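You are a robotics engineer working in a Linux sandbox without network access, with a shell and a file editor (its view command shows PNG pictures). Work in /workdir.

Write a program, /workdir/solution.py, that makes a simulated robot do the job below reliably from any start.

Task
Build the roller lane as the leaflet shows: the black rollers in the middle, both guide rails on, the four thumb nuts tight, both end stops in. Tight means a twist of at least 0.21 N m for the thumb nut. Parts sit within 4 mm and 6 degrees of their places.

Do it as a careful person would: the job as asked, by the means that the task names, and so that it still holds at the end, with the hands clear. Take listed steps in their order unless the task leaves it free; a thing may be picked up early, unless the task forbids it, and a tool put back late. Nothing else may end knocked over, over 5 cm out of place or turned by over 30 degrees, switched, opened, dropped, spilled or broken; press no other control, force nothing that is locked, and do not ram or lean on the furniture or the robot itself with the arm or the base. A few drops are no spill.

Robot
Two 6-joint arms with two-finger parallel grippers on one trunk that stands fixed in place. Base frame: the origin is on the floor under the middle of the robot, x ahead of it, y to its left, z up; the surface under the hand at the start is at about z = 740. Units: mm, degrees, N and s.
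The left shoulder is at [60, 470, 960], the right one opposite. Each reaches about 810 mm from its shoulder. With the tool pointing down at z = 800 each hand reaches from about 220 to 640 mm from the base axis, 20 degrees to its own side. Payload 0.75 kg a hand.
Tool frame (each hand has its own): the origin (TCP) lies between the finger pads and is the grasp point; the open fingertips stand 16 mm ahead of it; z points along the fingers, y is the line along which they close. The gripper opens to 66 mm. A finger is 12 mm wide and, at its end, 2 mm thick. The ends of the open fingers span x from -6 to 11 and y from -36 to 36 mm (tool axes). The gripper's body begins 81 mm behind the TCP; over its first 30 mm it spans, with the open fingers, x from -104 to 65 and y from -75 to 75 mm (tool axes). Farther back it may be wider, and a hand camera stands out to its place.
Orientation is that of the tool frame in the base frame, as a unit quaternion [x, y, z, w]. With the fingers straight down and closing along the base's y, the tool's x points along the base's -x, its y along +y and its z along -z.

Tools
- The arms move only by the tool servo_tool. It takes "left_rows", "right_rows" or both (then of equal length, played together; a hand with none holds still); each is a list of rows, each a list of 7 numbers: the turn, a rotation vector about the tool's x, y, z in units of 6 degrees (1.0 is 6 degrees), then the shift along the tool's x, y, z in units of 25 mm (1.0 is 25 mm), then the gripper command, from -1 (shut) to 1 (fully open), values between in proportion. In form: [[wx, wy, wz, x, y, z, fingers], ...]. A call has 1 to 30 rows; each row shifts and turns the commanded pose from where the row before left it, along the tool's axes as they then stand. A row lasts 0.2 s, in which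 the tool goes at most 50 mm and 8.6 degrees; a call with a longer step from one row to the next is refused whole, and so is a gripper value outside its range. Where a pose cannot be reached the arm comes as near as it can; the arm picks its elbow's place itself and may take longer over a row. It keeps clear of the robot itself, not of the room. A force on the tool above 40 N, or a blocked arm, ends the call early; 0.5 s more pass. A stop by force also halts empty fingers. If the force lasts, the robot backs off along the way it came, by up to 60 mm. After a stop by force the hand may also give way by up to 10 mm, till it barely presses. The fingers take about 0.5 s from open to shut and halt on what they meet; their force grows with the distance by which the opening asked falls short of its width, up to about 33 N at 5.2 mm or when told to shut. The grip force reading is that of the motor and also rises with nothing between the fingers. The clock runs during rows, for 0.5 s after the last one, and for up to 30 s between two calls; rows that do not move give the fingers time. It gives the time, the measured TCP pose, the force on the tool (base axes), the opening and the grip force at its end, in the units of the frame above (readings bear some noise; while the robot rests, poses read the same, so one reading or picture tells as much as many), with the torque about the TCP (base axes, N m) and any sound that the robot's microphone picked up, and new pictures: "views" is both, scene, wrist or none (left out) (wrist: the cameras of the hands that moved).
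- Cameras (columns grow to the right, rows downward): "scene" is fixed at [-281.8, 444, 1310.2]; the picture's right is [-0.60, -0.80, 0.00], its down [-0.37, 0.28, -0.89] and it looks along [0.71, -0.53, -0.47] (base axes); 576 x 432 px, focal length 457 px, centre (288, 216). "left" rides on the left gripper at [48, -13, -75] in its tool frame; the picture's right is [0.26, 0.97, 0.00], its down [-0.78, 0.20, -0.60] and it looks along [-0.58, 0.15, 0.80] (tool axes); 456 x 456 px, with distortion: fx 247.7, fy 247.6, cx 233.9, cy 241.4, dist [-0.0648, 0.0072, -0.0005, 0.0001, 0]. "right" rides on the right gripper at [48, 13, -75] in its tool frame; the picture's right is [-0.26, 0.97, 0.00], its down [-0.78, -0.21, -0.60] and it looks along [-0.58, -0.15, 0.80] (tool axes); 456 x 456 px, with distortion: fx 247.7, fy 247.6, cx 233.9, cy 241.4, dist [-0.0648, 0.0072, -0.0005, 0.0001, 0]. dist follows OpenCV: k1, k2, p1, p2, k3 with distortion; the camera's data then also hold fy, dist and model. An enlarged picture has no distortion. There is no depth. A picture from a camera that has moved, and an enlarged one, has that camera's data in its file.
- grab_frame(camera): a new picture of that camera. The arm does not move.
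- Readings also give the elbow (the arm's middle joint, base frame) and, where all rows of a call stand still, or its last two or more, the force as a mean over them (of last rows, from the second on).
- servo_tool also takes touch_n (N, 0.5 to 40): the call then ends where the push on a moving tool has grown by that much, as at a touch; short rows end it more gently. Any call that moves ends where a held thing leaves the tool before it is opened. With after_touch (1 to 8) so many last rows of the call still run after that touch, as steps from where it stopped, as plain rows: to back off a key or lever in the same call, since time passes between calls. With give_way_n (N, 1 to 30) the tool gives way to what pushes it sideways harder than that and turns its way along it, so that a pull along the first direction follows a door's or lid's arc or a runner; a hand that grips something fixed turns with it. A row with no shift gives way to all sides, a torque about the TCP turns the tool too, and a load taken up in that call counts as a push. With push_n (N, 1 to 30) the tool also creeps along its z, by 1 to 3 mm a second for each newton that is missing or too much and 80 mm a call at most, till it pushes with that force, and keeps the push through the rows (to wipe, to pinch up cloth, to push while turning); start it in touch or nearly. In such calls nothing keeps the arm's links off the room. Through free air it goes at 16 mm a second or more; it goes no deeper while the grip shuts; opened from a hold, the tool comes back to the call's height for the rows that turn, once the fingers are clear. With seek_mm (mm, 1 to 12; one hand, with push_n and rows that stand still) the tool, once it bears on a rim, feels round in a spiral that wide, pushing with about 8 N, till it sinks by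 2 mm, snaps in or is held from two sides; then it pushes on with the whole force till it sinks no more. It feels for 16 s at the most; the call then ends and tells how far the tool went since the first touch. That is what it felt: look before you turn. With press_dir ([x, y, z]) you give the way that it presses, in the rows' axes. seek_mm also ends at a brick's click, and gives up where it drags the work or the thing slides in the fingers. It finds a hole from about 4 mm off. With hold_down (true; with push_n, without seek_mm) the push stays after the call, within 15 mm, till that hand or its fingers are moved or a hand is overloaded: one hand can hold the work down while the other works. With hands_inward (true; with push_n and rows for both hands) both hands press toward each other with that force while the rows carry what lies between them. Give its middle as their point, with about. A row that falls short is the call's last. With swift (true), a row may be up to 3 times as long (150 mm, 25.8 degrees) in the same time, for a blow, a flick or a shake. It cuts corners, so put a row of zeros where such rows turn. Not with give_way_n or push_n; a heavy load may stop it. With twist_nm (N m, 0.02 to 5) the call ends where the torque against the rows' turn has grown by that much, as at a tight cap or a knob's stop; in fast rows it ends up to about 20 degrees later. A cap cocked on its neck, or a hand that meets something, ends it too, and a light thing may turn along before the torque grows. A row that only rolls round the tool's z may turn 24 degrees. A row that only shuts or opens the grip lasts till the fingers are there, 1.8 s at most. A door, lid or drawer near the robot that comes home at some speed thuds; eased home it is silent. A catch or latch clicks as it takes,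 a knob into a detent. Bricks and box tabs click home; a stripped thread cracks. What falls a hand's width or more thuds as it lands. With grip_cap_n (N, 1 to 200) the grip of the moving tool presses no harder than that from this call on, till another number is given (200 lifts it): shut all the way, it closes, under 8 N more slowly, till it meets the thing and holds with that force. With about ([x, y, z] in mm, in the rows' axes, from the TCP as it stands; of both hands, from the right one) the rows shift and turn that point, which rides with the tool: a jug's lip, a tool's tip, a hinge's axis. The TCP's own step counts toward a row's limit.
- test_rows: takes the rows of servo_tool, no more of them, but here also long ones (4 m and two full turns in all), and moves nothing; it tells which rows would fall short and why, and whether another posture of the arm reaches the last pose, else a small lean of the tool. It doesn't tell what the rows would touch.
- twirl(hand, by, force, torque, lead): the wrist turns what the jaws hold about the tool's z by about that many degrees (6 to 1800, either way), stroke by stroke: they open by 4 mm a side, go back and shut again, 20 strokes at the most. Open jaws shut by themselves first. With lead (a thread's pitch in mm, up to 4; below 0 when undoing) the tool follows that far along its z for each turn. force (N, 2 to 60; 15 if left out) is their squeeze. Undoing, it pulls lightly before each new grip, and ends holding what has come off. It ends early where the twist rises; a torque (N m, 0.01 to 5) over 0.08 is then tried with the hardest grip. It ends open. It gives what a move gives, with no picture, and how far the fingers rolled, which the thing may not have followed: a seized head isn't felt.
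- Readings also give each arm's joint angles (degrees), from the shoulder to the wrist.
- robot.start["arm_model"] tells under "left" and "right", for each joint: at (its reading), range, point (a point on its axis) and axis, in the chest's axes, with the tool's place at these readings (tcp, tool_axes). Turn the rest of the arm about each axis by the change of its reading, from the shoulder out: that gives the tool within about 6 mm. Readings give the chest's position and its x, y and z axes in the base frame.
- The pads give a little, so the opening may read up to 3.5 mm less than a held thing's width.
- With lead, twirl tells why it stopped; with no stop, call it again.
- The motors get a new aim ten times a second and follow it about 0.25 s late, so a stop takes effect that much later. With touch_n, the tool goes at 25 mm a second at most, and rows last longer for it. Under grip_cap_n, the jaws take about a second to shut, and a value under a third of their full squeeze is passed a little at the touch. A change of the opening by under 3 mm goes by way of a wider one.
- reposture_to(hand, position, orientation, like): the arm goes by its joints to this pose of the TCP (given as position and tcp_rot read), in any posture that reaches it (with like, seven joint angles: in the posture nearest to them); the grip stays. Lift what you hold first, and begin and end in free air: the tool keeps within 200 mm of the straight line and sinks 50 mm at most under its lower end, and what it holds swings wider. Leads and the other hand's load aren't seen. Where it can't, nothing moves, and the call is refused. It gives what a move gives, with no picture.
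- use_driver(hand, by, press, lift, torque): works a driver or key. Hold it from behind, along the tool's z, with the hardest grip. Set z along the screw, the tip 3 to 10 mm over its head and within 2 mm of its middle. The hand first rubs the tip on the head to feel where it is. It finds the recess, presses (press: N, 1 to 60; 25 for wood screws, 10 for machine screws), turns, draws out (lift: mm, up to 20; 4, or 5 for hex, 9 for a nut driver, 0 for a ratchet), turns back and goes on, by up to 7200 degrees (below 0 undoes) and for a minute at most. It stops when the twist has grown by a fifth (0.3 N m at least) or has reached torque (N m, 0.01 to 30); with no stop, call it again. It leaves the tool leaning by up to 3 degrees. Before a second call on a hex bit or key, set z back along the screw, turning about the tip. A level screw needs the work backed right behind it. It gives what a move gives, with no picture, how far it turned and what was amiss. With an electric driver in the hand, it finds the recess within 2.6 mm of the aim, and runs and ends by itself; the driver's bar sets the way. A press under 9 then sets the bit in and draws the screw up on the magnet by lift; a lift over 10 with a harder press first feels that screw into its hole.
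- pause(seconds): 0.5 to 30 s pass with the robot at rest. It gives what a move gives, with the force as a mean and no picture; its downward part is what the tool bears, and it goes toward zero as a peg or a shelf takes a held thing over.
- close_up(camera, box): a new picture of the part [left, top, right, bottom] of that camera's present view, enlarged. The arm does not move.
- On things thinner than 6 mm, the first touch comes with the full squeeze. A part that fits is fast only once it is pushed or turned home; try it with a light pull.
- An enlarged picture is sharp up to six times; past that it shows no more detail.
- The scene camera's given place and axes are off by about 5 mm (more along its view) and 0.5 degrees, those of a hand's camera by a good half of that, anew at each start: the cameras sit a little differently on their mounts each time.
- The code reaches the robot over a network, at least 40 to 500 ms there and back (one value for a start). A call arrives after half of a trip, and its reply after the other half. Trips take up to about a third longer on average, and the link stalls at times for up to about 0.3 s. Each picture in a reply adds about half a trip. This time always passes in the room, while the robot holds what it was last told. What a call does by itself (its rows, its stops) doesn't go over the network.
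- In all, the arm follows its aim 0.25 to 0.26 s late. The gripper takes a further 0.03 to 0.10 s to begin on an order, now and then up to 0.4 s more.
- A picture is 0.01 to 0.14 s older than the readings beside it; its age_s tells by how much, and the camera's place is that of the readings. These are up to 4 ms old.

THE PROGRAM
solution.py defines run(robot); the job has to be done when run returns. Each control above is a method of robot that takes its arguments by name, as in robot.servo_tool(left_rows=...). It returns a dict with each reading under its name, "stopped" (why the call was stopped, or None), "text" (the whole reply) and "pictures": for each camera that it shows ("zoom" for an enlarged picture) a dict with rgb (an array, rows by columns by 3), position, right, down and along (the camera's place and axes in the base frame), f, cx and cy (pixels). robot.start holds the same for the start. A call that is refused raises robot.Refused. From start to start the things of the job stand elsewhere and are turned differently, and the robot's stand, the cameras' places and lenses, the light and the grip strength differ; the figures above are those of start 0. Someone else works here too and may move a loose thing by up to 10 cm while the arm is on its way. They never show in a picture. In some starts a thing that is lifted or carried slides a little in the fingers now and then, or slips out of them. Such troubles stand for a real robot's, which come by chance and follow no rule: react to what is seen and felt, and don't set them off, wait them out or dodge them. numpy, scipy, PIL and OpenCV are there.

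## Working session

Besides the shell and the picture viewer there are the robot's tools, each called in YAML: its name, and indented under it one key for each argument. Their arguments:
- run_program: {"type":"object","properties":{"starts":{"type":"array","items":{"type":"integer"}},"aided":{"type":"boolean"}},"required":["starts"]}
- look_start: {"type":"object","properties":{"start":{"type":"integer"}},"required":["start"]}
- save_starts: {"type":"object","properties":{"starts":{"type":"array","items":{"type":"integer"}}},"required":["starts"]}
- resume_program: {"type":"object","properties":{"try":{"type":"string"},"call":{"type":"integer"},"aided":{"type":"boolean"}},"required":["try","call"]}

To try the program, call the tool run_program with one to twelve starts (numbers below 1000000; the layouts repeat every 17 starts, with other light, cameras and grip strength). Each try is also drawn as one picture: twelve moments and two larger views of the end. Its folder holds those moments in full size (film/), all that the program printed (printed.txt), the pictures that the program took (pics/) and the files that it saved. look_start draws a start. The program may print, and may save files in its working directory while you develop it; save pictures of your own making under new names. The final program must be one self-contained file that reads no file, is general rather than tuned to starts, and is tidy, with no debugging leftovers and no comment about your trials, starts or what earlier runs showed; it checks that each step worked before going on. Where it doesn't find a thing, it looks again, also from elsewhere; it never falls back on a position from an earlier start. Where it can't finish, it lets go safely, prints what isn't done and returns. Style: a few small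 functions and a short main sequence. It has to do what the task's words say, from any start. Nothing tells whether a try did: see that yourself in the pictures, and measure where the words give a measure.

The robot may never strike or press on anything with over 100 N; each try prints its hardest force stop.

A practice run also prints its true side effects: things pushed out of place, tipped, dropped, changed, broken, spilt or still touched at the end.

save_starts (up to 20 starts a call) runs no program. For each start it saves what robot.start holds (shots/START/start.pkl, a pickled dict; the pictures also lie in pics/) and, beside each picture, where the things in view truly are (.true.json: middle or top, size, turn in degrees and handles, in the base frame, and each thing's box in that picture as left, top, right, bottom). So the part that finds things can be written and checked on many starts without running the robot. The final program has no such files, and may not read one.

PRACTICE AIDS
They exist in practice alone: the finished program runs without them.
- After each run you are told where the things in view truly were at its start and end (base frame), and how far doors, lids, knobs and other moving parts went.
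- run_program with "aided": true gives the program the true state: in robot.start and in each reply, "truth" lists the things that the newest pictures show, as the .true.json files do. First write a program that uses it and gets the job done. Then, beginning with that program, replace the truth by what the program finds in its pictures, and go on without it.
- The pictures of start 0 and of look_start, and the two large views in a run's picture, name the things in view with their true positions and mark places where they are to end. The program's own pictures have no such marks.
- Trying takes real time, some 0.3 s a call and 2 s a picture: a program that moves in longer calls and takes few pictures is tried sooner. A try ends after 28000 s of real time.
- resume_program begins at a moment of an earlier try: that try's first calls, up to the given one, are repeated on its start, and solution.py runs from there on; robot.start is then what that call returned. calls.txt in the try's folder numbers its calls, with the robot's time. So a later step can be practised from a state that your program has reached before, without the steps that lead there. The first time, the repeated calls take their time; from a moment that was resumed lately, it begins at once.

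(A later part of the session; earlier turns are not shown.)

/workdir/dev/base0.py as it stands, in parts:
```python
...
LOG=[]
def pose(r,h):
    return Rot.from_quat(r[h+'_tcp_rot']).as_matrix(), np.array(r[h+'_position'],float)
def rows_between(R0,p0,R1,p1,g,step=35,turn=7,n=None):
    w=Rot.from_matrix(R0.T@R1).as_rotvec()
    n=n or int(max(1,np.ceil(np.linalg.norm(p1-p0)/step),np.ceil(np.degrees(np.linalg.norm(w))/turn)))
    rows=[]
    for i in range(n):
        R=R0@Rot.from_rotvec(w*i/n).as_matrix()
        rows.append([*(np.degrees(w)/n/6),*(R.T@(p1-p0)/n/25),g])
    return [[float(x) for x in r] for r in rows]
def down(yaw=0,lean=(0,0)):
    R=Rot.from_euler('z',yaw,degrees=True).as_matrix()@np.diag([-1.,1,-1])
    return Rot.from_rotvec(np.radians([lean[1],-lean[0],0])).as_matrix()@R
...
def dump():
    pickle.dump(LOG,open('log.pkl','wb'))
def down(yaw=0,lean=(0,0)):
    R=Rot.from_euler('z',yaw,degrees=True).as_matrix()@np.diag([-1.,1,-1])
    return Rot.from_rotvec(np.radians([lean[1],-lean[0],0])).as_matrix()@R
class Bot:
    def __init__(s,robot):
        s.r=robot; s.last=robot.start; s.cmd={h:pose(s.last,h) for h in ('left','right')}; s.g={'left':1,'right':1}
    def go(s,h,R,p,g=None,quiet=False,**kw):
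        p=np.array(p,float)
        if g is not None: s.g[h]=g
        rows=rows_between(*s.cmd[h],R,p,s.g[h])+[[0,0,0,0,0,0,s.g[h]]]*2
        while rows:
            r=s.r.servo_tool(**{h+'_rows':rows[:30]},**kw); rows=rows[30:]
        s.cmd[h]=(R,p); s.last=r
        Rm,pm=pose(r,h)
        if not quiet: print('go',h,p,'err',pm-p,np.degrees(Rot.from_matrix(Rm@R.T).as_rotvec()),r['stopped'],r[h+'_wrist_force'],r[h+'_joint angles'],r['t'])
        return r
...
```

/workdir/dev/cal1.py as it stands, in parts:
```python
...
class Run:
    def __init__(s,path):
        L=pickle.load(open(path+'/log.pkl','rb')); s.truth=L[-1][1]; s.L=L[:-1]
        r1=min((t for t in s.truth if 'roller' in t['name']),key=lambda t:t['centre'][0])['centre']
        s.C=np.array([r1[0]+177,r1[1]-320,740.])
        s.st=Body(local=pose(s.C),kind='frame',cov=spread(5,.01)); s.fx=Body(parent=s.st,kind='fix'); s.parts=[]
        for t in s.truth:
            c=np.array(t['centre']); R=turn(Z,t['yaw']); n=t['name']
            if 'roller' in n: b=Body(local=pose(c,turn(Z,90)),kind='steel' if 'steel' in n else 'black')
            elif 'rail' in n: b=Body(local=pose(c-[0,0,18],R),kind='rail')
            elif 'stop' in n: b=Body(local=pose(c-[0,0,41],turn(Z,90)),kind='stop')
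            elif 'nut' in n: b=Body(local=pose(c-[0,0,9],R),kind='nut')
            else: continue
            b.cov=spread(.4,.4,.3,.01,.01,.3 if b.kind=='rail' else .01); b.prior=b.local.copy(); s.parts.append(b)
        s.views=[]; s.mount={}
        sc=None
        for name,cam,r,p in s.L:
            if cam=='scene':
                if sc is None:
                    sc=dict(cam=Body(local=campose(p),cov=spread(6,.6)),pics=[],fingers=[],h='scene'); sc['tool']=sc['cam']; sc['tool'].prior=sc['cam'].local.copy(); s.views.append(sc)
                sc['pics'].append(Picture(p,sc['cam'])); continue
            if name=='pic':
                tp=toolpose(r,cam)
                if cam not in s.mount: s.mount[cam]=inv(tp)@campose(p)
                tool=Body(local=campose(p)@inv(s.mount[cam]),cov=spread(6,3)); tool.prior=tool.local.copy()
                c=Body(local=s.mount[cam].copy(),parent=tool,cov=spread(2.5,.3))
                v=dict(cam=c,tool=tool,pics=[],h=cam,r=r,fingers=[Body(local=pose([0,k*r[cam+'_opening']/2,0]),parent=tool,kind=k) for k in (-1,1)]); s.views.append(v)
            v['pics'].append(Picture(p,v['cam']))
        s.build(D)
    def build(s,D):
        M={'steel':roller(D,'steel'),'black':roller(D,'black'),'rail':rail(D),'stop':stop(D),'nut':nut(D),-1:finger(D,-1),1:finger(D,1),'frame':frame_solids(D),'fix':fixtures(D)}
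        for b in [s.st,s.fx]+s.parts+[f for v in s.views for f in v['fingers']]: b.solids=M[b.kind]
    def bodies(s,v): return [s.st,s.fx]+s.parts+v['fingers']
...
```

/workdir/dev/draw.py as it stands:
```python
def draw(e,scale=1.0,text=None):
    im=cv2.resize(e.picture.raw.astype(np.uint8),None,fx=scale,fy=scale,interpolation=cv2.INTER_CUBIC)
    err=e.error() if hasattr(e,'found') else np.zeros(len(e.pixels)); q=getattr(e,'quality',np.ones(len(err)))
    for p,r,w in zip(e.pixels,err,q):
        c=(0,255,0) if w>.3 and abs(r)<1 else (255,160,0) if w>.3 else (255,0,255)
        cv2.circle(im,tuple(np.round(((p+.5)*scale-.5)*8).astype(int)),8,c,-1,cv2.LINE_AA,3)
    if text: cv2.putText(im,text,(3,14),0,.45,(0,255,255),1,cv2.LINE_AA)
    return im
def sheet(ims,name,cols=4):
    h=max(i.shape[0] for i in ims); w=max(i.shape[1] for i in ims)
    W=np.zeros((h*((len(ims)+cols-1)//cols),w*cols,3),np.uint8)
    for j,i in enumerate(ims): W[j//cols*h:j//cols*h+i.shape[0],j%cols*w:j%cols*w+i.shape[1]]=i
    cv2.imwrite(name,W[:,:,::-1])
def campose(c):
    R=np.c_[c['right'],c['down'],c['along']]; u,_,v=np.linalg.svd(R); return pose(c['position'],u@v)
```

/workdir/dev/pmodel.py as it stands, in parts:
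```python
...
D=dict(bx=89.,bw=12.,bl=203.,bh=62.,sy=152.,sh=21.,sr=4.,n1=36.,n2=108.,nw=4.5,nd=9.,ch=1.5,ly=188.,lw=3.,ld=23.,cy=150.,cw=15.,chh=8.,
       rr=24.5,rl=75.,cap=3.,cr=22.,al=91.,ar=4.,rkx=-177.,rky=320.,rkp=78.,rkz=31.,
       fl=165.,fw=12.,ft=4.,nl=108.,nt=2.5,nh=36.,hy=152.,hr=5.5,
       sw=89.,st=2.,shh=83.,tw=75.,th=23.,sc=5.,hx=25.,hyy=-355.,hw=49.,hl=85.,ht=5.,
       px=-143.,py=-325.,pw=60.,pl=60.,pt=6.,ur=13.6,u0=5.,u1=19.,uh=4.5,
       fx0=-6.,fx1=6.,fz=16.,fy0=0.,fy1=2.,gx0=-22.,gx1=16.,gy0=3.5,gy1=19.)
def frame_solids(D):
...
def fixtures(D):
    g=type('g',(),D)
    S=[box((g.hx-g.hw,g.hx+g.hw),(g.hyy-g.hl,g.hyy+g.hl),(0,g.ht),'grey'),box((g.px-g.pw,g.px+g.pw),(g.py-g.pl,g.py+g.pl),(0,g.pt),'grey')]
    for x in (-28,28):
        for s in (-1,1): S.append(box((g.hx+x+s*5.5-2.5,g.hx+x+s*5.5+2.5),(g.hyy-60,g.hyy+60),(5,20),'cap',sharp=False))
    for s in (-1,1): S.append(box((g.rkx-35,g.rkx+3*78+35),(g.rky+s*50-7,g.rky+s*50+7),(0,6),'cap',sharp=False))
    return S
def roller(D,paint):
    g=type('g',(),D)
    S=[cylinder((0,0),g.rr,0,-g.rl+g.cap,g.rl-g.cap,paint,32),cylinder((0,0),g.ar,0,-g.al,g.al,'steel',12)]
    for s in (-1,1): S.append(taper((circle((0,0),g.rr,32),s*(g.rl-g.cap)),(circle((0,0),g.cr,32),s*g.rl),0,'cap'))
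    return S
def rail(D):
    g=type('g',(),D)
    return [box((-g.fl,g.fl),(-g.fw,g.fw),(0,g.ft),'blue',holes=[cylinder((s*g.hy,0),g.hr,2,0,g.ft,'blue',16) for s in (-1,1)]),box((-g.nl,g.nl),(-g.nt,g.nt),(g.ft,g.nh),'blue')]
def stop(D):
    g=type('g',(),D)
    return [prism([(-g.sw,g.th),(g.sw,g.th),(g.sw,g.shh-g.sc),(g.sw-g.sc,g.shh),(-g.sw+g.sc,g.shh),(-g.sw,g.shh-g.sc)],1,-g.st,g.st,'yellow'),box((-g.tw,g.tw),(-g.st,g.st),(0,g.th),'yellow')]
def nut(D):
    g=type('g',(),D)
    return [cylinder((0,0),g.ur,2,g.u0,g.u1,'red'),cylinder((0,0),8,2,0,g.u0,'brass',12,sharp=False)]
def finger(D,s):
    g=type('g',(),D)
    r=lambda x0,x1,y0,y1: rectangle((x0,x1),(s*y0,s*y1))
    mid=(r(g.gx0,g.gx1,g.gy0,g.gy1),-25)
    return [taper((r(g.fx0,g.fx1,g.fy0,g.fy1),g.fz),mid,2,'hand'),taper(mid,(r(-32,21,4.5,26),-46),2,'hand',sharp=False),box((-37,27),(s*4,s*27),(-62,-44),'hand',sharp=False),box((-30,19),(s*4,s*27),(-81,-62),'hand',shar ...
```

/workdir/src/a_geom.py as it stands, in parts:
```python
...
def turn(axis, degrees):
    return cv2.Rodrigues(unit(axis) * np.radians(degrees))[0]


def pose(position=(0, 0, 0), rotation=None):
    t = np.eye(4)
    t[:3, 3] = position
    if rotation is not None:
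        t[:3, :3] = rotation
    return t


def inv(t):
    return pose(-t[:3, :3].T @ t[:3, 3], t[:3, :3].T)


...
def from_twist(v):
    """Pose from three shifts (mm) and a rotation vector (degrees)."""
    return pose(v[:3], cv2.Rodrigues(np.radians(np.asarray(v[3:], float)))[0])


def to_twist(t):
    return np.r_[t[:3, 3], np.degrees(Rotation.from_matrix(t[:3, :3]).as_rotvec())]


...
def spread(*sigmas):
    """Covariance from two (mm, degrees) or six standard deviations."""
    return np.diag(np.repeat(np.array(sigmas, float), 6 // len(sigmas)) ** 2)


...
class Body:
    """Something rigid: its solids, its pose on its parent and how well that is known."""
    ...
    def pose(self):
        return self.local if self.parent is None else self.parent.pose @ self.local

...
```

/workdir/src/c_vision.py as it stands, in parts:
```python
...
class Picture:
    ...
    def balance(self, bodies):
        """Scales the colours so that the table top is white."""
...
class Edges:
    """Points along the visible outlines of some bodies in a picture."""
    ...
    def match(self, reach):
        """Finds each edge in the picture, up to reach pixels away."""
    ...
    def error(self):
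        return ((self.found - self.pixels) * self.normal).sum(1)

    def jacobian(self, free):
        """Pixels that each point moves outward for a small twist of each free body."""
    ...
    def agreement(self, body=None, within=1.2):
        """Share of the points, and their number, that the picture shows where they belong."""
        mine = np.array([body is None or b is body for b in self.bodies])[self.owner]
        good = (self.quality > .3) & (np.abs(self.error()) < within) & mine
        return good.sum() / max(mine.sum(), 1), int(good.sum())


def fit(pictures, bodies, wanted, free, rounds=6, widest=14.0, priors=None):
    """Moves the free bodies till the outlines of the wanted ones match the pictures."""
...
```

View /workdir/pics/a.png

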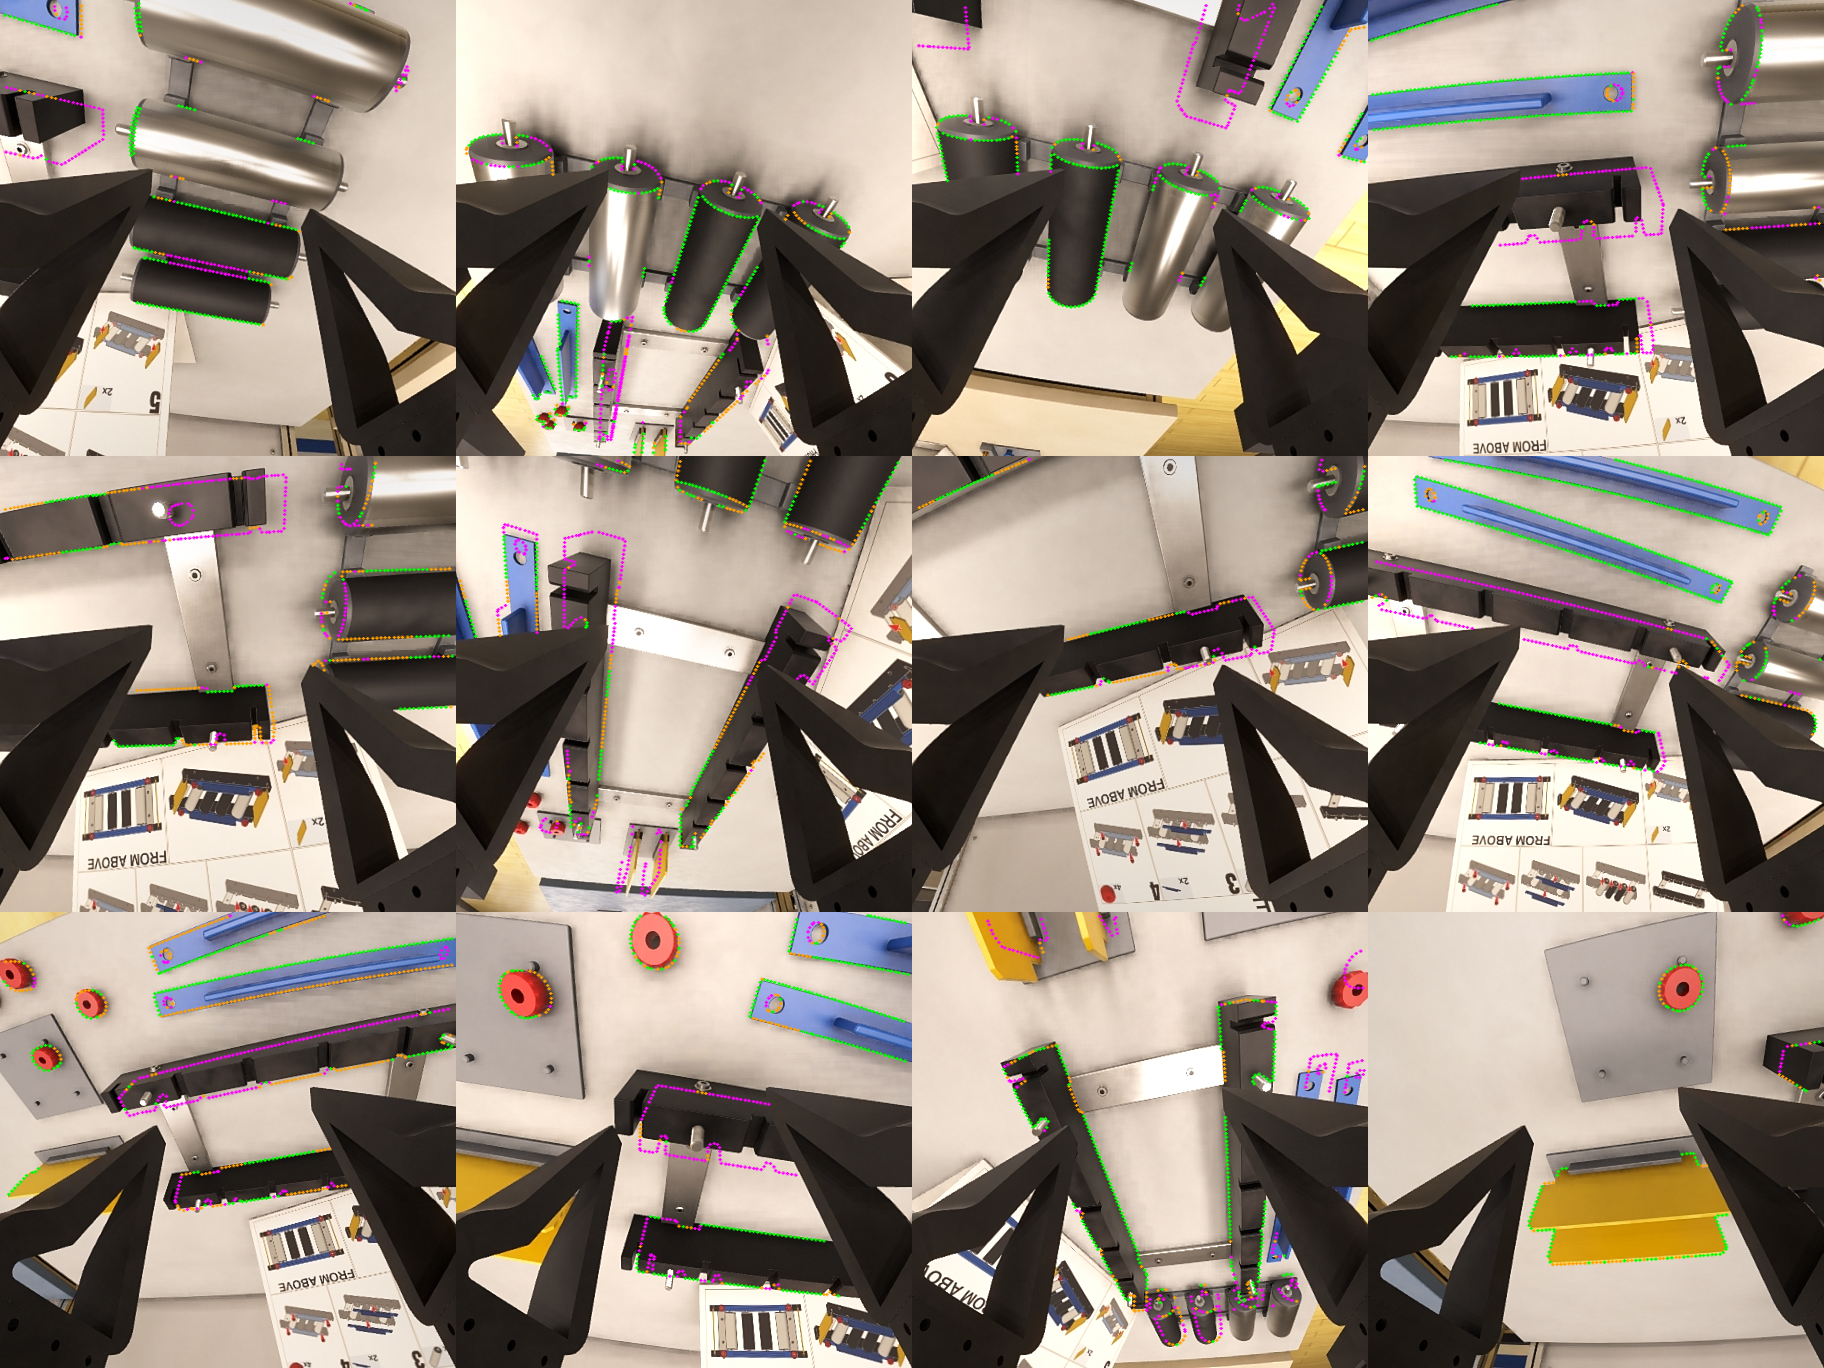

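```bash
cd /workdir && sed -i 's/s.C=np.array(\[r1\[0\]+177,r1\[1\]-320,740.\])/s.C=np.array([r1[0]+172,r1[1]-335,740.])/' dev/cal1.py && sed -i 's/bx=89\./bx=91./; s/rkx=-177.,rky=320./rkx=-172.,rky=335./; s/hx=25.,hyy=-355./hx=30.,hyy=-340./; s/px=-143.,py=-325./px=-140.,py=-310./; s/hy=152./hy=151./; s/sy=152./sy=151./' dev/pmodel.py && cat > dev/cal2.py <<'EOF'
exec(open('/workdir/dev/cal1.py').read().split("if __name__")[0])
import json,os
if os.path.exists('/workdir/dev/D.json'): D.update(json.load(open('/workdir/dev/D.json')))
FIX={'rkx','rky','rkp','rkz','hx','hyy','al','fl','ar','fy0'}
keys=[k for k in D if k not in FIX]
def models(D): return {'steel':roller(D,'steel'),'black':roller(D,'black'),'rail':rail(D),'stop':stop(D),'nut':nut(D),-1:finger(D,-1),1:finger(D,1),'frame':frame_solids(D),'fix':fixtures(D)}
def alledges(S): return np.concatenate([x.corners[x.edges] for s in S for x in [s]+list(s.holes)])
def dimjac(e,E0,dE):
    J=np.zeros((len(e.local),len(keys)))
    for n in np.unique(e.owner):
        b=e.bodies[n]; m=e.owner==n; E=E0[b.kind]; P=e.local[m]; a=E[:,1]-E[:,0]
        sh=(((P[:,None]-E[None,:,0])*a).sum(2)/np.maximum((a*a).sum(1),1e-9)).clip(0,1)
        d=np.linalg.norm(E[None,:,0]+sh[...,None]*a-P[:,None],axis=2); k=d.argmin(1); s=sh[np.arange(len(k)),k]
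        disp=dE[b.kind][:,k,0]*(1-s)[None,:,None]+dE[b.kind][:,k,1]*s[None,:,None]
        J[m]=((disp*e.local_side[m][None]).sum(2)*e.rate[m]).T
    return J
runs=[Run(p) for p in sys.argv[1:]]
for R in runs:
    for v in R.views:
        if v['h']=='scene': fit(v['pics'],R.bodies(v),[R.st]+R.parts,[v['tool']],rounds=7,widest=40)
        else: fit(v['pics'][:1],R.bodies(v),[R.st]+R.parts,[v['tool']],rounds=9,widest=30)
    R.st.prior=R.st.local.copy()
    R.mounts={h:Body(local=R.mount[h].copy(),cov=spread(2.,.25)) for h in R.mount}
D0=dict(D)
for it,reach in enumerate([10,8,6,5,4,3,3,2.5,2.5]):
    M=models(D); E0={k:alledges(S) for k,S in M.items()}
    Ms=[models(dict(D,**{k:D[k]+.01})) for k in keys]
    dE={k:np.stack([(alledges(m[k])-E0[k])/.01 for m in Ms]) for k in M}
    # variables
    idx={}; n=len(keys); allb=[]
    for R in runs:
        R.build(D)
        for b in [R.st]+R.parts+[v['tool'] for v in R.views]+list(R.mounts.values()):
            idx[id(b)]=n; n+=6; allb.append(b)
        for h,b in R.mounts.items(): b.prior=R.mount[h]
    H=np.zeros((n,n)); g=np.zeros(n); K=len(keys)
    H[:K,:K]=np.eye(K)/3**2; g[:K]=np.array([D0[k]-D[k] for k in keys])/3**2
    for b in allb:
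        i=idx[id(b)]; F=np.linalg.inv(b.cov); H[i:i+6,i:i+6]+=F; g[i:i+6]+=F@to_twist(inv(b.local)@b.prior)
    tot=[]
    for R in runs:
        R.ims=[]
        for v in R.views:
            for p in v['pics']:
                B=R.bodies(v)
                if p.rgb is None: p.balance(B)
                e=Edges(p,B,B if it>1 else [R.st]+R.parts+v['fingers']); zoom=max(1,p.f/400); e.match(reach*zoom**.7*np.where(e.inner==2,2 if it<4 else 1,1))
                free=[R.st]+R.parts+[v['tool']]+([v['cam']] if v['h']!='scene' else [])
                cols=np.r_[np.arange(K),np.concatenate([idx[id(R.mounts[v['h']] if (b is v['cam'] and v['h']!='scene') else b)]+np.arange(6) for b in free])]
                J=np.c_[dimjac(e,E0,dE),e.jacobian(free)]; r=e.error()
                w=e.quality/(1+(r/(reach*zoom**.7*.3))**2)**2
                H[np.ix_(cols,cols)]+=J.T@(J*w[:,None]); g[cols]+=J.T@(r*w); tot.append(e.agreement()[0])
                R.ims.append(draw(e))
    C=np.linalg.inv(H); x=C@g
    for k,d in zip(keys,x): D[k]+=d
    for b in allb: b.local=b.local@from_twist(x[idx[id(b)]:idx[id(b)]+6])
    for R in runs:
        for v in R.views:
            if v['h']!='scene': v['cam'].local=R.mounts[v['h']].local.copy()
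    print(it,np.mean(tot),flush=True)
print(' '.join(f'{k}={D[k]:.2f}({np.sqrt(C[i,i]):.2f})' for i,k in enumerate(keys)))
json.dump(D,open('/workdir/dev/D.json','w'))
for R in runs:
    print('station',R.st.local[:3,3]-R.C,{h:to_twist(inv(b.prior)@b.local) for h,b in R.mounts.items()})
    for v in R.views:
        t=v['tool']; print('  ',v['h'],t.local[:3,3]-t.prior[:3,3],to_twist(t.local@inv(t.prior))[3:],v.get('r',{}).get(v['h']+'_joint angles'))
sheet(runs[0].ims[:12],'pics/a.png'); sheet(runs[0].ims[12:23],'pics/b.png'); sheet(runs[0].ims[23:],'pics/c.png',3)
pickle.dump([[(v['h'],v.get('r'),v['tool'].prior,v['tool'].local) for v in R.views if v['h']!='scene'] for R in runs],open('/workdir/dev/poses.pkl','wb'))
EOF
time python3 dev/cal2.py runs/006_start9 runs/006_start11 runs/006_start12 >/tmp/o1;  time python3 dev/cal2.py runs/006_start9 runs/006_start11 runs/006_start12
```

```text
0 0.4253291886769166
1 0.5853078303881453
2 0.6713788937758322
3 0.7459064737797582
4 0.7631054817190931
5 0.7765454394802817
6 0.7768425300757421
7 0.7812397523914623
8 0.7786789393064989
bx=90.06(0.02) bw=12.81(0.01) bl=204.75(0.03) bh=59.47(0.04) sy=149.92(0.04) sh=19.37(0.07) sr=3.87(0.01) n1=37.40(0.09) n2=112.41(0.05) nw=4.82(0.04) nd=9.55(0.09) ch=2.12(0.06) ly=189.96(0.04) lw=2.88(0.02) ld=22.08(0.11) cy=149.07(0.12) cw=19.34(0.11) chh=5.43(0.06) rr=24.87(0.02) rl=72.94(0.05) cap=2.80(0.04) cr=24.03(0.06) fw=12.08(0.01) ft=2.92(0.07) nl=107.09(0.15) nt=2.48(0.06) nh=34.67(0.11) hy=149.95(0.07) hr=4.65(0.05) sw=88.32(0.06) st=2.06(0.02) shh=79.05(0.15) tw=74.75(0.09) th=25.06(0.16) sc=2.61(0.25) hw=44.63(0.03) hl=84.77(0.05) ht=3.63(0.11) px=-129.86(0.04) py=-310.11(0.05) pw=59.95(0.03) pl=59.92(0.04) pt=4.57(0.07) ur=13.42(0.03) u0=5.29(0.16) u1=17.19(0.16) uh=4.50(3.00) fx0=-3.45(0.58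) fx1=6.64(0.58) fz=17.16(0.60) fy1=1.63(0.08) gx0=-17.71(0.68) gx1=15.32(0.61) gy0=3.84(0.19) gy1=19.47(0.62)
station [-5.29  0.03  0.67] {'left': array([ 0.43,  0.36,  0.26,  0.07,  0.15, -0.02]), 'right': array([-0.3 , -0.81, -2.83,  0.28, -0.03,  0.11])}
   left [-2.27 -2.22  0.9 ] [-0.74 -1.22 -0.66] [28.9, 13.6, 0.0, 107.9, 0.6, 58.4, 28.7]
   left [0.24 0.34 0.83] [-0.18 -1.33 -0.64] [12.4, 16.8, 0.0, 107.3, 1.0, 56.1, -78.2]
   left [-2.21 -5.07  1.14] [-0.67 -1.16 -0.63] [34.4, 27.6, 0.0, 86.8, 0.4, 65.2, 123.9]
   left [-3.84 -3.78  1.25] [-1.   -0.91 -0.61] [46.7, 27.5, 0.0, 88.2, -0.1, 64.6, 27.1]
   left [-4.39 -3.17  0.52] [-0.75 -1.4  -0.6 ] [39.6, 38.0, 0.0, 64.7, 0.2, 77.2, 19.5]
   left [-1.94 -2.06  1.25] [-0.79 -1.19 -0.62] [36.7, 38.7, 0.0, 63.4, 0.1, 77.6, -53.3]
   left [ 1.11 -4.51  0.46] [-0.19  0.3  -0.03] [45.2, 50.7, 0.0, 36.2, -7.0, 86.0, 14.9]
   left [-5.42 -3.57  1.67] [-1.28 -0.73 -0.55] [56.2, 45.9, 0.0, 38.7, -0.3, 97.2, 55.8]
   right [ 0.86 -1.49  0.15] [-2.89 -1.62  2.02] [51.5, 27.3, 0.0, 67.8, 0.1, 84.8, 51.4]
   right [ 0.22 -1.6   0.46] [-2.83 -0.79  3.33] [40.3, 20.5, 0.0, 101.3, 0.0, 59.4, 20.3]
   right [-0.18 -2.43  1.03] [-3.22 -0.59  2.55] [30.0, 29.6, 0.0, 75.6, 0.1, 74.6, -59.9]
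   right [-0.61 -1.62  1.33] [-2.89  0.45  3.49] [14.6, 6.2, 0.0, 117.5, 0.6, 57.6, 13.6]
   right [-2.68 -0.92  0.11] [-3.09  0.19  2.7 ] [9.8, 26.0, 0.0, 81.9, 0.6, 72.2, 9.7]
   right [-1.06 -1.32  0.2 ] [-2.86  1.21  2.74] [-0.7, 26.2, 0.0, 82.2, 0.9, 72.0, -90.8]
   scene [ 2.06 -6.24  1.77] [-0.12 -0.32  0.44] None
station [-5.05 -0.21  0.25] {'left': array([-0.01,  0.27,  3.07, -0.64, -0.64,  0.83]), 'right': array([ 2.2 , -0.62,  1.45,  0.14, -0.16,  0.1 ])}
   left [1.48 2.72 4.71] [-0.25  1.43 -0.89] [29.0, 12.6, 0.0, 108.6, 0.6, 57.9, 28.8]
   left [ 1.11 -1.43  4.76] [ 0.39  0.83 -0.86] [12.5, 16.9, 0.0, 107.1, 1.2, 56.3, -78.1]
   left [-0.96  2.76  4.92] [-0.54  0.59 -0.97] [34.4, 27.6, 0.0, 86.8, 0.6, 65.1, 124.0]
   left [3.56 2.4  4.58] [ 0.38  1.6  -0.92] [46.6, 27.7, 0.0, 88.6, 0.6, 64.4, 27.0]
   left [2.75 1.64 3.76] [ 0.52  1.36 -1.09] [39.7, 37.4, 0.0, 65.7, 0.6, 76.5, 19.5]
   left [ 2.09 -0.26  5.31] [ 0.73  0.78 -1.07] [36.8, 38.8, 0.0, 63.2, 0.3, 77.9, -53.4]
   left [10.06 -3.8   2.44] [2.34 2.8  0.31] [45.1, 49.9, 0.0, 37.6, -6.6, 85.2, 15.2]
   left [4.69 2.88 4.74] [ 0.09  1.58 -1.23] [55.8, 45.9, 0.0, 38.9, 0.0, 97.0, 55.7]
   right [-2.73 -0.64  1.62] [0.72 0.98 2.72] [51.5, 27.8, 0.0, 67.4, 0.0, 85.0, 51.3]
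   right [-2.05 -0.27  0.65] [0.81 0.79 2.28] [40.2, 20.5, 0.0, 101.2, 0.1, 59.9, 20.2]
   right [-1.28 -1.08  1.04] [0.81 0.46 2.56] [30.0, 29.8, 0.0, 75.5, 0.1, 74.6, -59.6]
   right [-1.53  0.19  0.48] [0.9  0.36 2.24] [14.8, 6.1, 0.0, 117.5, 0.3, 57.5, 14.2]
   right [-3.21 -0.85 -0.7 ] [ 1.22 -0.21  2.54] [10.0, 26.4, 0.0, 81.6, 0.3, 72.1, 10.0]
   right [-0.23 -1.51 -1.63] [1.15 0.18 2.49] [-0.5, 26.4, 0.0, 82.1, 0.5, 72.2, -90.5]
   scene [-0.49  0.21 -2.34] [ 0.29  0.13 -0.16] None
station [-4.95 -0.06  0.44] {'left': array([-0.99,  1.  , -3.96,  0.57, -0.43,  0.51]), 'right': array([-0.72, -1.27,  1.51, -0.28,  0.1 ,  0.47])}
   left [-0.89 -2.48 -5.68] [-2.7   0.67  1.99] [25.2, 3.1, 0.0, 122.8, 0.2, 54.5, 25.2]
   left [-0.63 -1.8  -6.  ] [-3.13  0.09  2.07] [6.4, 7.7, 0.0, 120.9, 0.1, 51.4, -83.3]
   left [-0.67  0.05 -5.85] [-2.27  1.29  1.79] [32.7, 16.2, 0.0, 105.6, -0.2, 58.0, 122.8]
   left [-1.65 -1.13 -5.71] [-2.14  1.65  1.88] [46.9, 16.3, 0.0, 107.1, -0.2, 57.3, 27.3]
   left [-1.31 -1.49 -6.32] [-2.57  1.49  1.28] [39.0, 24.3, 0.0, 88.6, -0.2, 67.1, 19.0]
   left [-2.53 -0.99 -5.73] [-3.03  1.48  1.25] [35.4, 24.9, 0.0, 87.6, -0.2, 67.4, -54.5]
   left [ 4.11 -2.6  -8.16] [-1.55  2.84  1.63] [45.3, 30.9, 0.0, 72.2, -7.7, 70.1, 17.3]
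   left [-2.06 -0.04 -5.69] [-2.04  2.46  0.44] [57.7, 26.8, 0.0, 72.0, -0.7, 83.1, 57.7]
   right [-0.96  2.06  1.55] [-0.55 -1.57  4.43] [59.4, 30.2, 0.0, 62.7, 0.1, 86.8, 59.2]
   right [-1.07  1.64  1.15] [-0.68 -1.25  5.33] [50.1, 20.2, 0.0, 101.5, 0.0, 59.3, 30.1]
   right [-0.25 -0.74  1.42] [-1.29 -1.51  4.92] [38.1, 26.6, 0.0, 80.5, 0.3, 72.4, -51.8]
   right [ 1.21 -1.1   1.26] [-0.87 -0.45  5.65] [26.2, 0.8, 0.0, 124.2, 0.6, 55.8, 25.4]
   right [-2.23 -0.34 -1.68] [-1.3  -1.42  5.09] [17.5, 18.9, 0.0, 93.1, 0.6, 67.7, 17.1]
   right [-0.18 -2.4  -1.88] [-1.51 -0.48  5.13] [6.0, 18.8, 0.0, 95.6, 0.9, 66.9, -84.2]
   scene [ 2.79 -0.52 -7.32] [-0.11  0.35  0.3 ] None
real	2m12.855s
user	3m36.500s
sys	0m5.400s

real	2m36.973s
user	4m12.814s
sys	0m4.919s
```

View /workdir/pics/a.png

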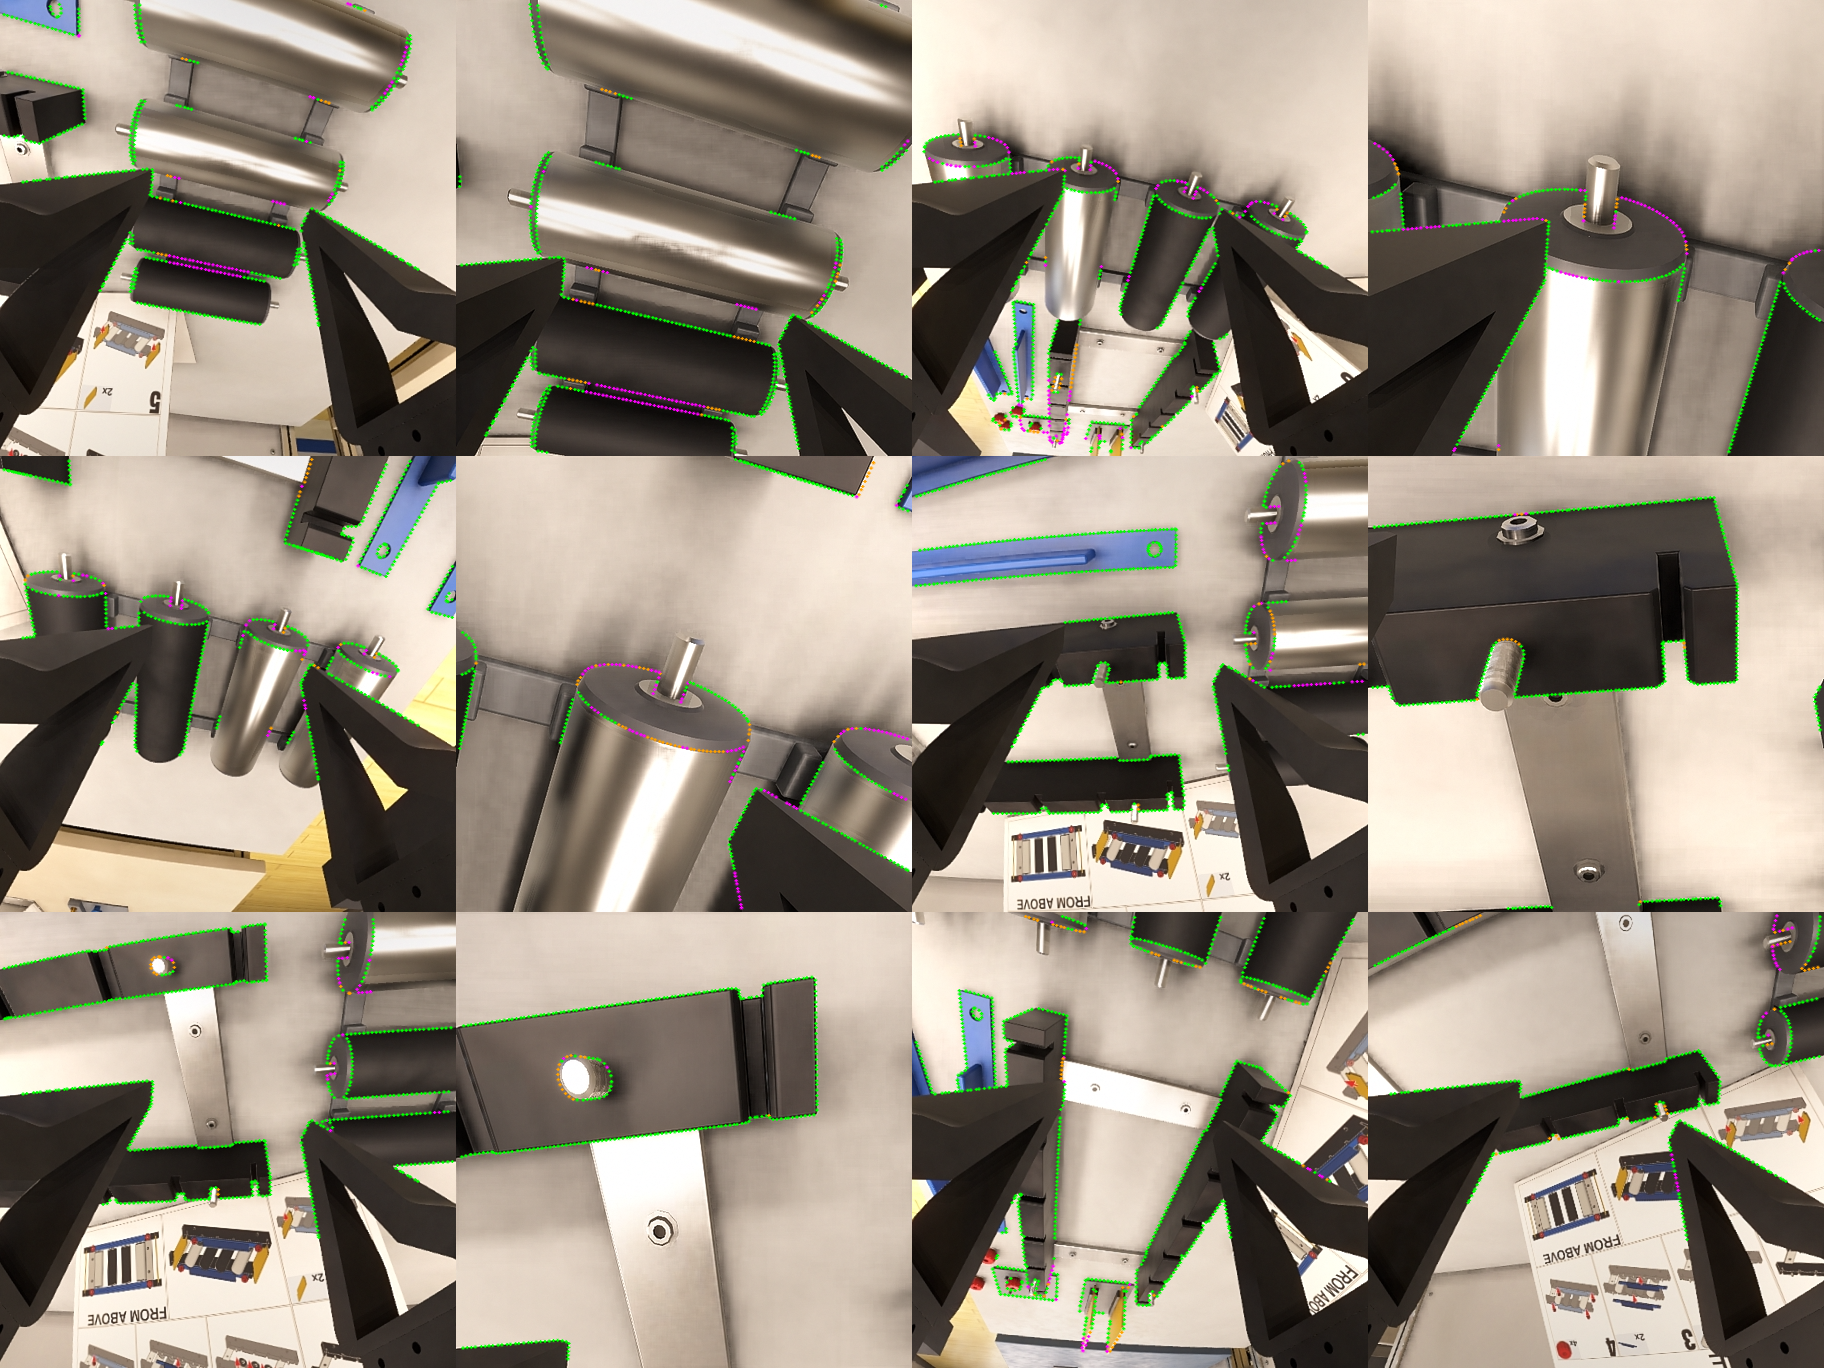

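```bash
cd /workdir && cat > src/b_kin.py <<'EOF'


# ---------------------------------------------------------------- arm geometry

UPPER_ARM, FOREARM, HAND = np.array([60.0, 0, 300.0]), 300.0, 199.8
JOINT_LOW = np.array([-175.0, -104, 2, -175, -105, -175])
JOINT_HIGH = np.array([175.0, 70, 178, 175, 126, 175])


def links(shoulder, q):
    """Tool pose, joint axes and points on them, for six joint angles."""
    base = turn(Z, q[0])
    elbow = shoulder + base @ turn(Y, q[1]) @ UPPER_ARM
    fore = base @ turn(Y, q[1] + q[2])
    wrist = elbow + FOREARM * fore[:, 2]
    rolled = fore @ turn(Z, q[3])
    tool = rolled @ turn(Y, q[4]) @ turn(Z, q[5])
    axes = np.array([Z, base[:, 1], base[:, 1], fore[:, 2], rolled[:, 1], tool[:, 2]])
    return pose(wrist + HAND * tool[:, 2], tool), axes, np.array([shoulder, shoulder, elbow, wrist, wrist, wrist])


def joints(shoulder, tool):
    """Joint angles for a tool pose; a wrist out of reach gives a shoulder angle over its limit."""
    w = tool[:3, 3] - HAND * tool[:3, 2] - shoulder
    upper, far = np.linalg.norm(UPPER_ARM), np.linalg.norm(w)
    bent = np.arctan2(UPPER_ARM[0], UPPER_ARM[2])
    elbow = np.arccos(np.clip((far ** 2 - upper ** 2 - FOREARM ** 2) / (2 * upper * FOREARM), -1, 1))
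    lift = np.arctan2(np.hypot(w[0], w[1]), w[2]) - np.arctan2(FOREARM * np.sin(elbow), upper + FOREARM * np.cos(elbow))
    q = np.degrees([np.arctan2(w[1], w[0]), lift - bent, elbow + bent])
    r = (turn(Z, q[0]) @ turn(Y, q[1] + q[2])).T @ tool[:3, :3]
    wrist = np.degrees([np.arctan2(r[1, 2], r[0, 2]), np.arccos(np.clip(r[2, 2], -1, 1)), np.arctan2(r[2, 1], -r[2, 0])])
    q[1] += 90 * (far > upper + FOREARM)
    return np.r_[q, wrist]
EOF
cat src/a_geom.py src/b_kin.py dev/base0.py | sed 's/^def pose(r,h)/def rpose(r,h)/; s/pose(s.last,h)/rpose(s.last,h)/; s/Rm,pm=pose(r,h)/Rm,pm=rpose(r,h)/' > solution.py; cat >> solution.py <<'EOF'
def run(robot):
    b=Bot(robot); S=np.array([60,-470,960.]); out=[]
    def goq(q,tag):
        T=links(S,q)[0]
        rows=rows_between(*b.cmd['right'],T[:3,:3],T[:3,3],1)
        r=robot.servo_tool(right_rows=rows); b.cmd['right']=(T[:3,:3],T[:3,3])
        out.append((tag,q.copy(),dict(r,pictures=None)))
    for P,lean in (([380,-200,900],(0,0)),([640,-150,900],(25,15))):
        R=down(20,(-lean[0],-lean[1])); print(R[:,2])
        b.go('right',R,P); q0=joints(S,pose(P,R)); print(q0,b.last['right_joint angles'])
        for j in range(6):
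            st=[.15,.15,.2,.4,.4,.4][j]
            for k in list(range(1,7))+list(range(5,-7,-1))+list(range(-5,1)):
                q=q0.copy(); q[j]+=k*st; goq(q,j)
    pickle.dump(out,open('log.pkl','wb'))
EOF
```

```text
(no output)
```

run_program:
  starts: [1,3]

```text
start 1: the program ran to its end; ended at 239 s after 290 calls; force stops 1, the hardest at 44 N; side effects: none; picture: runs/007_start1/film.png
truly, at the start (base frame, mm): short steel roller middle [428.0, 285.0, 771.0], turned -180.0 degrees; short rubber roller middle [584.0, 285.0, 771.0], turned -180.0 degrees; short rubber roller middle [662.0, 285.0, 771.0], turned -180.0 degrees; short steel roller middle [506.0, 285.0, 771.0], turned -180.0 degrees; guide rail middle [383.0, -40.0, 758.0], turned -93.0 degrees; guide rail middle [453.0, -74.0, 758.0], turned -87.0 degrees; end stop middle [602.0, -390.0, 786.0], turned 0.0 degrees; end stop middle [658.0, -390.0, 786.0], turned 0.0 degrees; thumb nut middle [384.0, -428.0, 749.0], turned 161.0 degrees; thumb nut middle [401.0, -523.0, 749.0], turned -93.0 degrees; thumb nut middle [373.0, -269.0, 749.0], turned -75.0 degrees; thumb nut middle [454.0, -281.0, 749.0], turned -3.0 degrees
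truly, at the end (base frame, mm): short steel roller middle [428.0, 285.0, 771.0], turned -180.0 degrees; short rubber roller middle [584.0, 285.0, 771.0], turned -180.0 degrees; short rubber roller middle [662.0, 285.0, 771.0], turned -180.0 degrees; short steel roller middle [506.0, 285.0, 771.0], turned -180.0 degrees; guide rail middle [383.0, -40.0, 758.0], turned -93.0 degrees; guide rail middle [453.0, -74.0, 758.0], turned -87.0 degrees; end stop middle [602.0, -390.0, 786.0], turned 0.0 degrees; end stop middle [658.0, -390.0, 786.0], turned 0.0 degrees; thumb nut middle [384.0, -428.0, 749.0], turned 161.0 degrees; thumb nut middle [401.0, -523.0, 749.0], turned -93.0 degrees; thumb nut middle [373.0, -269.0, 749.0], turned -75.0 degrees; thumb nut middle [454.0, -281.0, 749.0], turned -3.0 degrees
[ 0.  0. -1.]
go right [ 380. -200.  900.] err [0.5 5.  6.7] [ 0.57 -0.6  -0.08] None [1.6, 2.3, 4.0] [40.6, 17.2, 0.0, 97.0, 0.1, 65.0, 20.7] 2.0
[40.16 17.51 97.8   0.   64.69 20.16] [40.6, 17.2, 0.0, 97.0, 0.1, 65.0, 20.7]
[-0.42 -0.25 -0.87]
go right [ 640. -150.  900.] err [-131.9  -24.4   -5. ] [  7.17 -11.42   0.17] None [-1.6, -0.5, -0.3] [33.1, 62.9, 0.0, 18.8, 0.9, 114.0, 13.0] 120.8
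[ 29.15 160.12  11.31  -1.12 127.71   8.7 ] [33.1, 62.9, 0.0, 18.8, 0.9, 114.0, 13.0]

start 3: the program ran to its end; ended at 287 s after 290 calls; force stops 1, the hardest at 47 N; side effects: none; picture: runs/007_start3/film.png
truly, at the start (base frame, mm): short steel roller middle [428.0, 285.0, 771.0], turned 180.0 degrees; short rubber roller middle [584.0, 285.0, 771.0], turned 180.0 degrees; short rubber roller middle [662.0, 285.0, 771.0], turned 180.0 degrees; short steel roller middle [506.0, 285.0, 771.0], turned 180.0 degrees; guide rail middle [375.0, -9.0, 758.0], turned -88.0 degrees; guide rail middle [438.0, -40.0, 758.0], turned -90.0 degrees; end stop middle [602.0, -390.0, 786.0], turned 0.0 degrees; end stop middle [658.0, -390.0, 786.0], turned 0.0 degrees; thumb nut middle [427.0, -429.0, 750.0], turned 72.0 degrees; thumb nut middle [387.0, -487.0, 749.0], turned 6.0 degrees; thumb nut middle [367.0, -393.0, 749.0], turned 129.0 degrees; thumb nut middle [371.0, -229.0, 749.0], turned -174.0 degrees
truly, at the end (base frame, mm): short steel roller middle [428.0, 285.0, 771.0], turned 180.0 degrees; short rubber roller middle [584.0, 285.0, 771.0], turned 180.0 degrees; short rubber roller middle [662.0, 285.0, 771.0], turned 180.0 degrees; short steel roller middle [506.0, 285.0, 771.0], turned 180.0 degrees; guide rail middle [375.0, -9.0, 758.0], turned -88.0 degrees; guide rail middle [438.0, -40.0, 758.0], turned -90.0 degrees; end stop middle [602.0, -390.0, 786.0], turned 0.0 degrees; end stop middle [658.0, -390.0, 786.0], turned 0.0 degrees; thumb nut middle [427.0, -429.0, 750.0], turned 72.0 degrees; thumb nut middle [387.0, -487.0, 749.0], turned 6.0 degrees; thumb nut middle [367.0, -393.0, 749.0], turned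 129.0 degrees; thumb nut middle [371.0, -229.0, 749.0], turned -174.0 degrees
[ 0.  0. -1.]
go right [ 380. -200.  900.] err [2.7 0.3 6. ] [ 0.61 -0.82 -0.42] None [1.2, 1.4, 3.0] [40.0, 16.9, 0.0, 97.5, -0.1, 64.6, 20.4] 2.2
[40.16 17.51 97.8   0.   64.69 20.16] [40.0, 16.9, 0.0, 97.5, -0.1, 64.6, 20.4]
[-0.42 -0.25 -0.87]
go right [ 640. -150.  900.] err [-129.1  -23.8   -1.6] [  7.38 -12.1    0.08] None [-6.7, -3.4, 0.1] [33.1, 64.3, 0.0, 15.3, 0.6, 115.5, 13.1] 145.0
[ 29.15 160.12  11.31  -1.12 127.71   8.7 ] [33.1, 64.3, 0.0, 15.3, 0.6, 115.5, 13.1]
```

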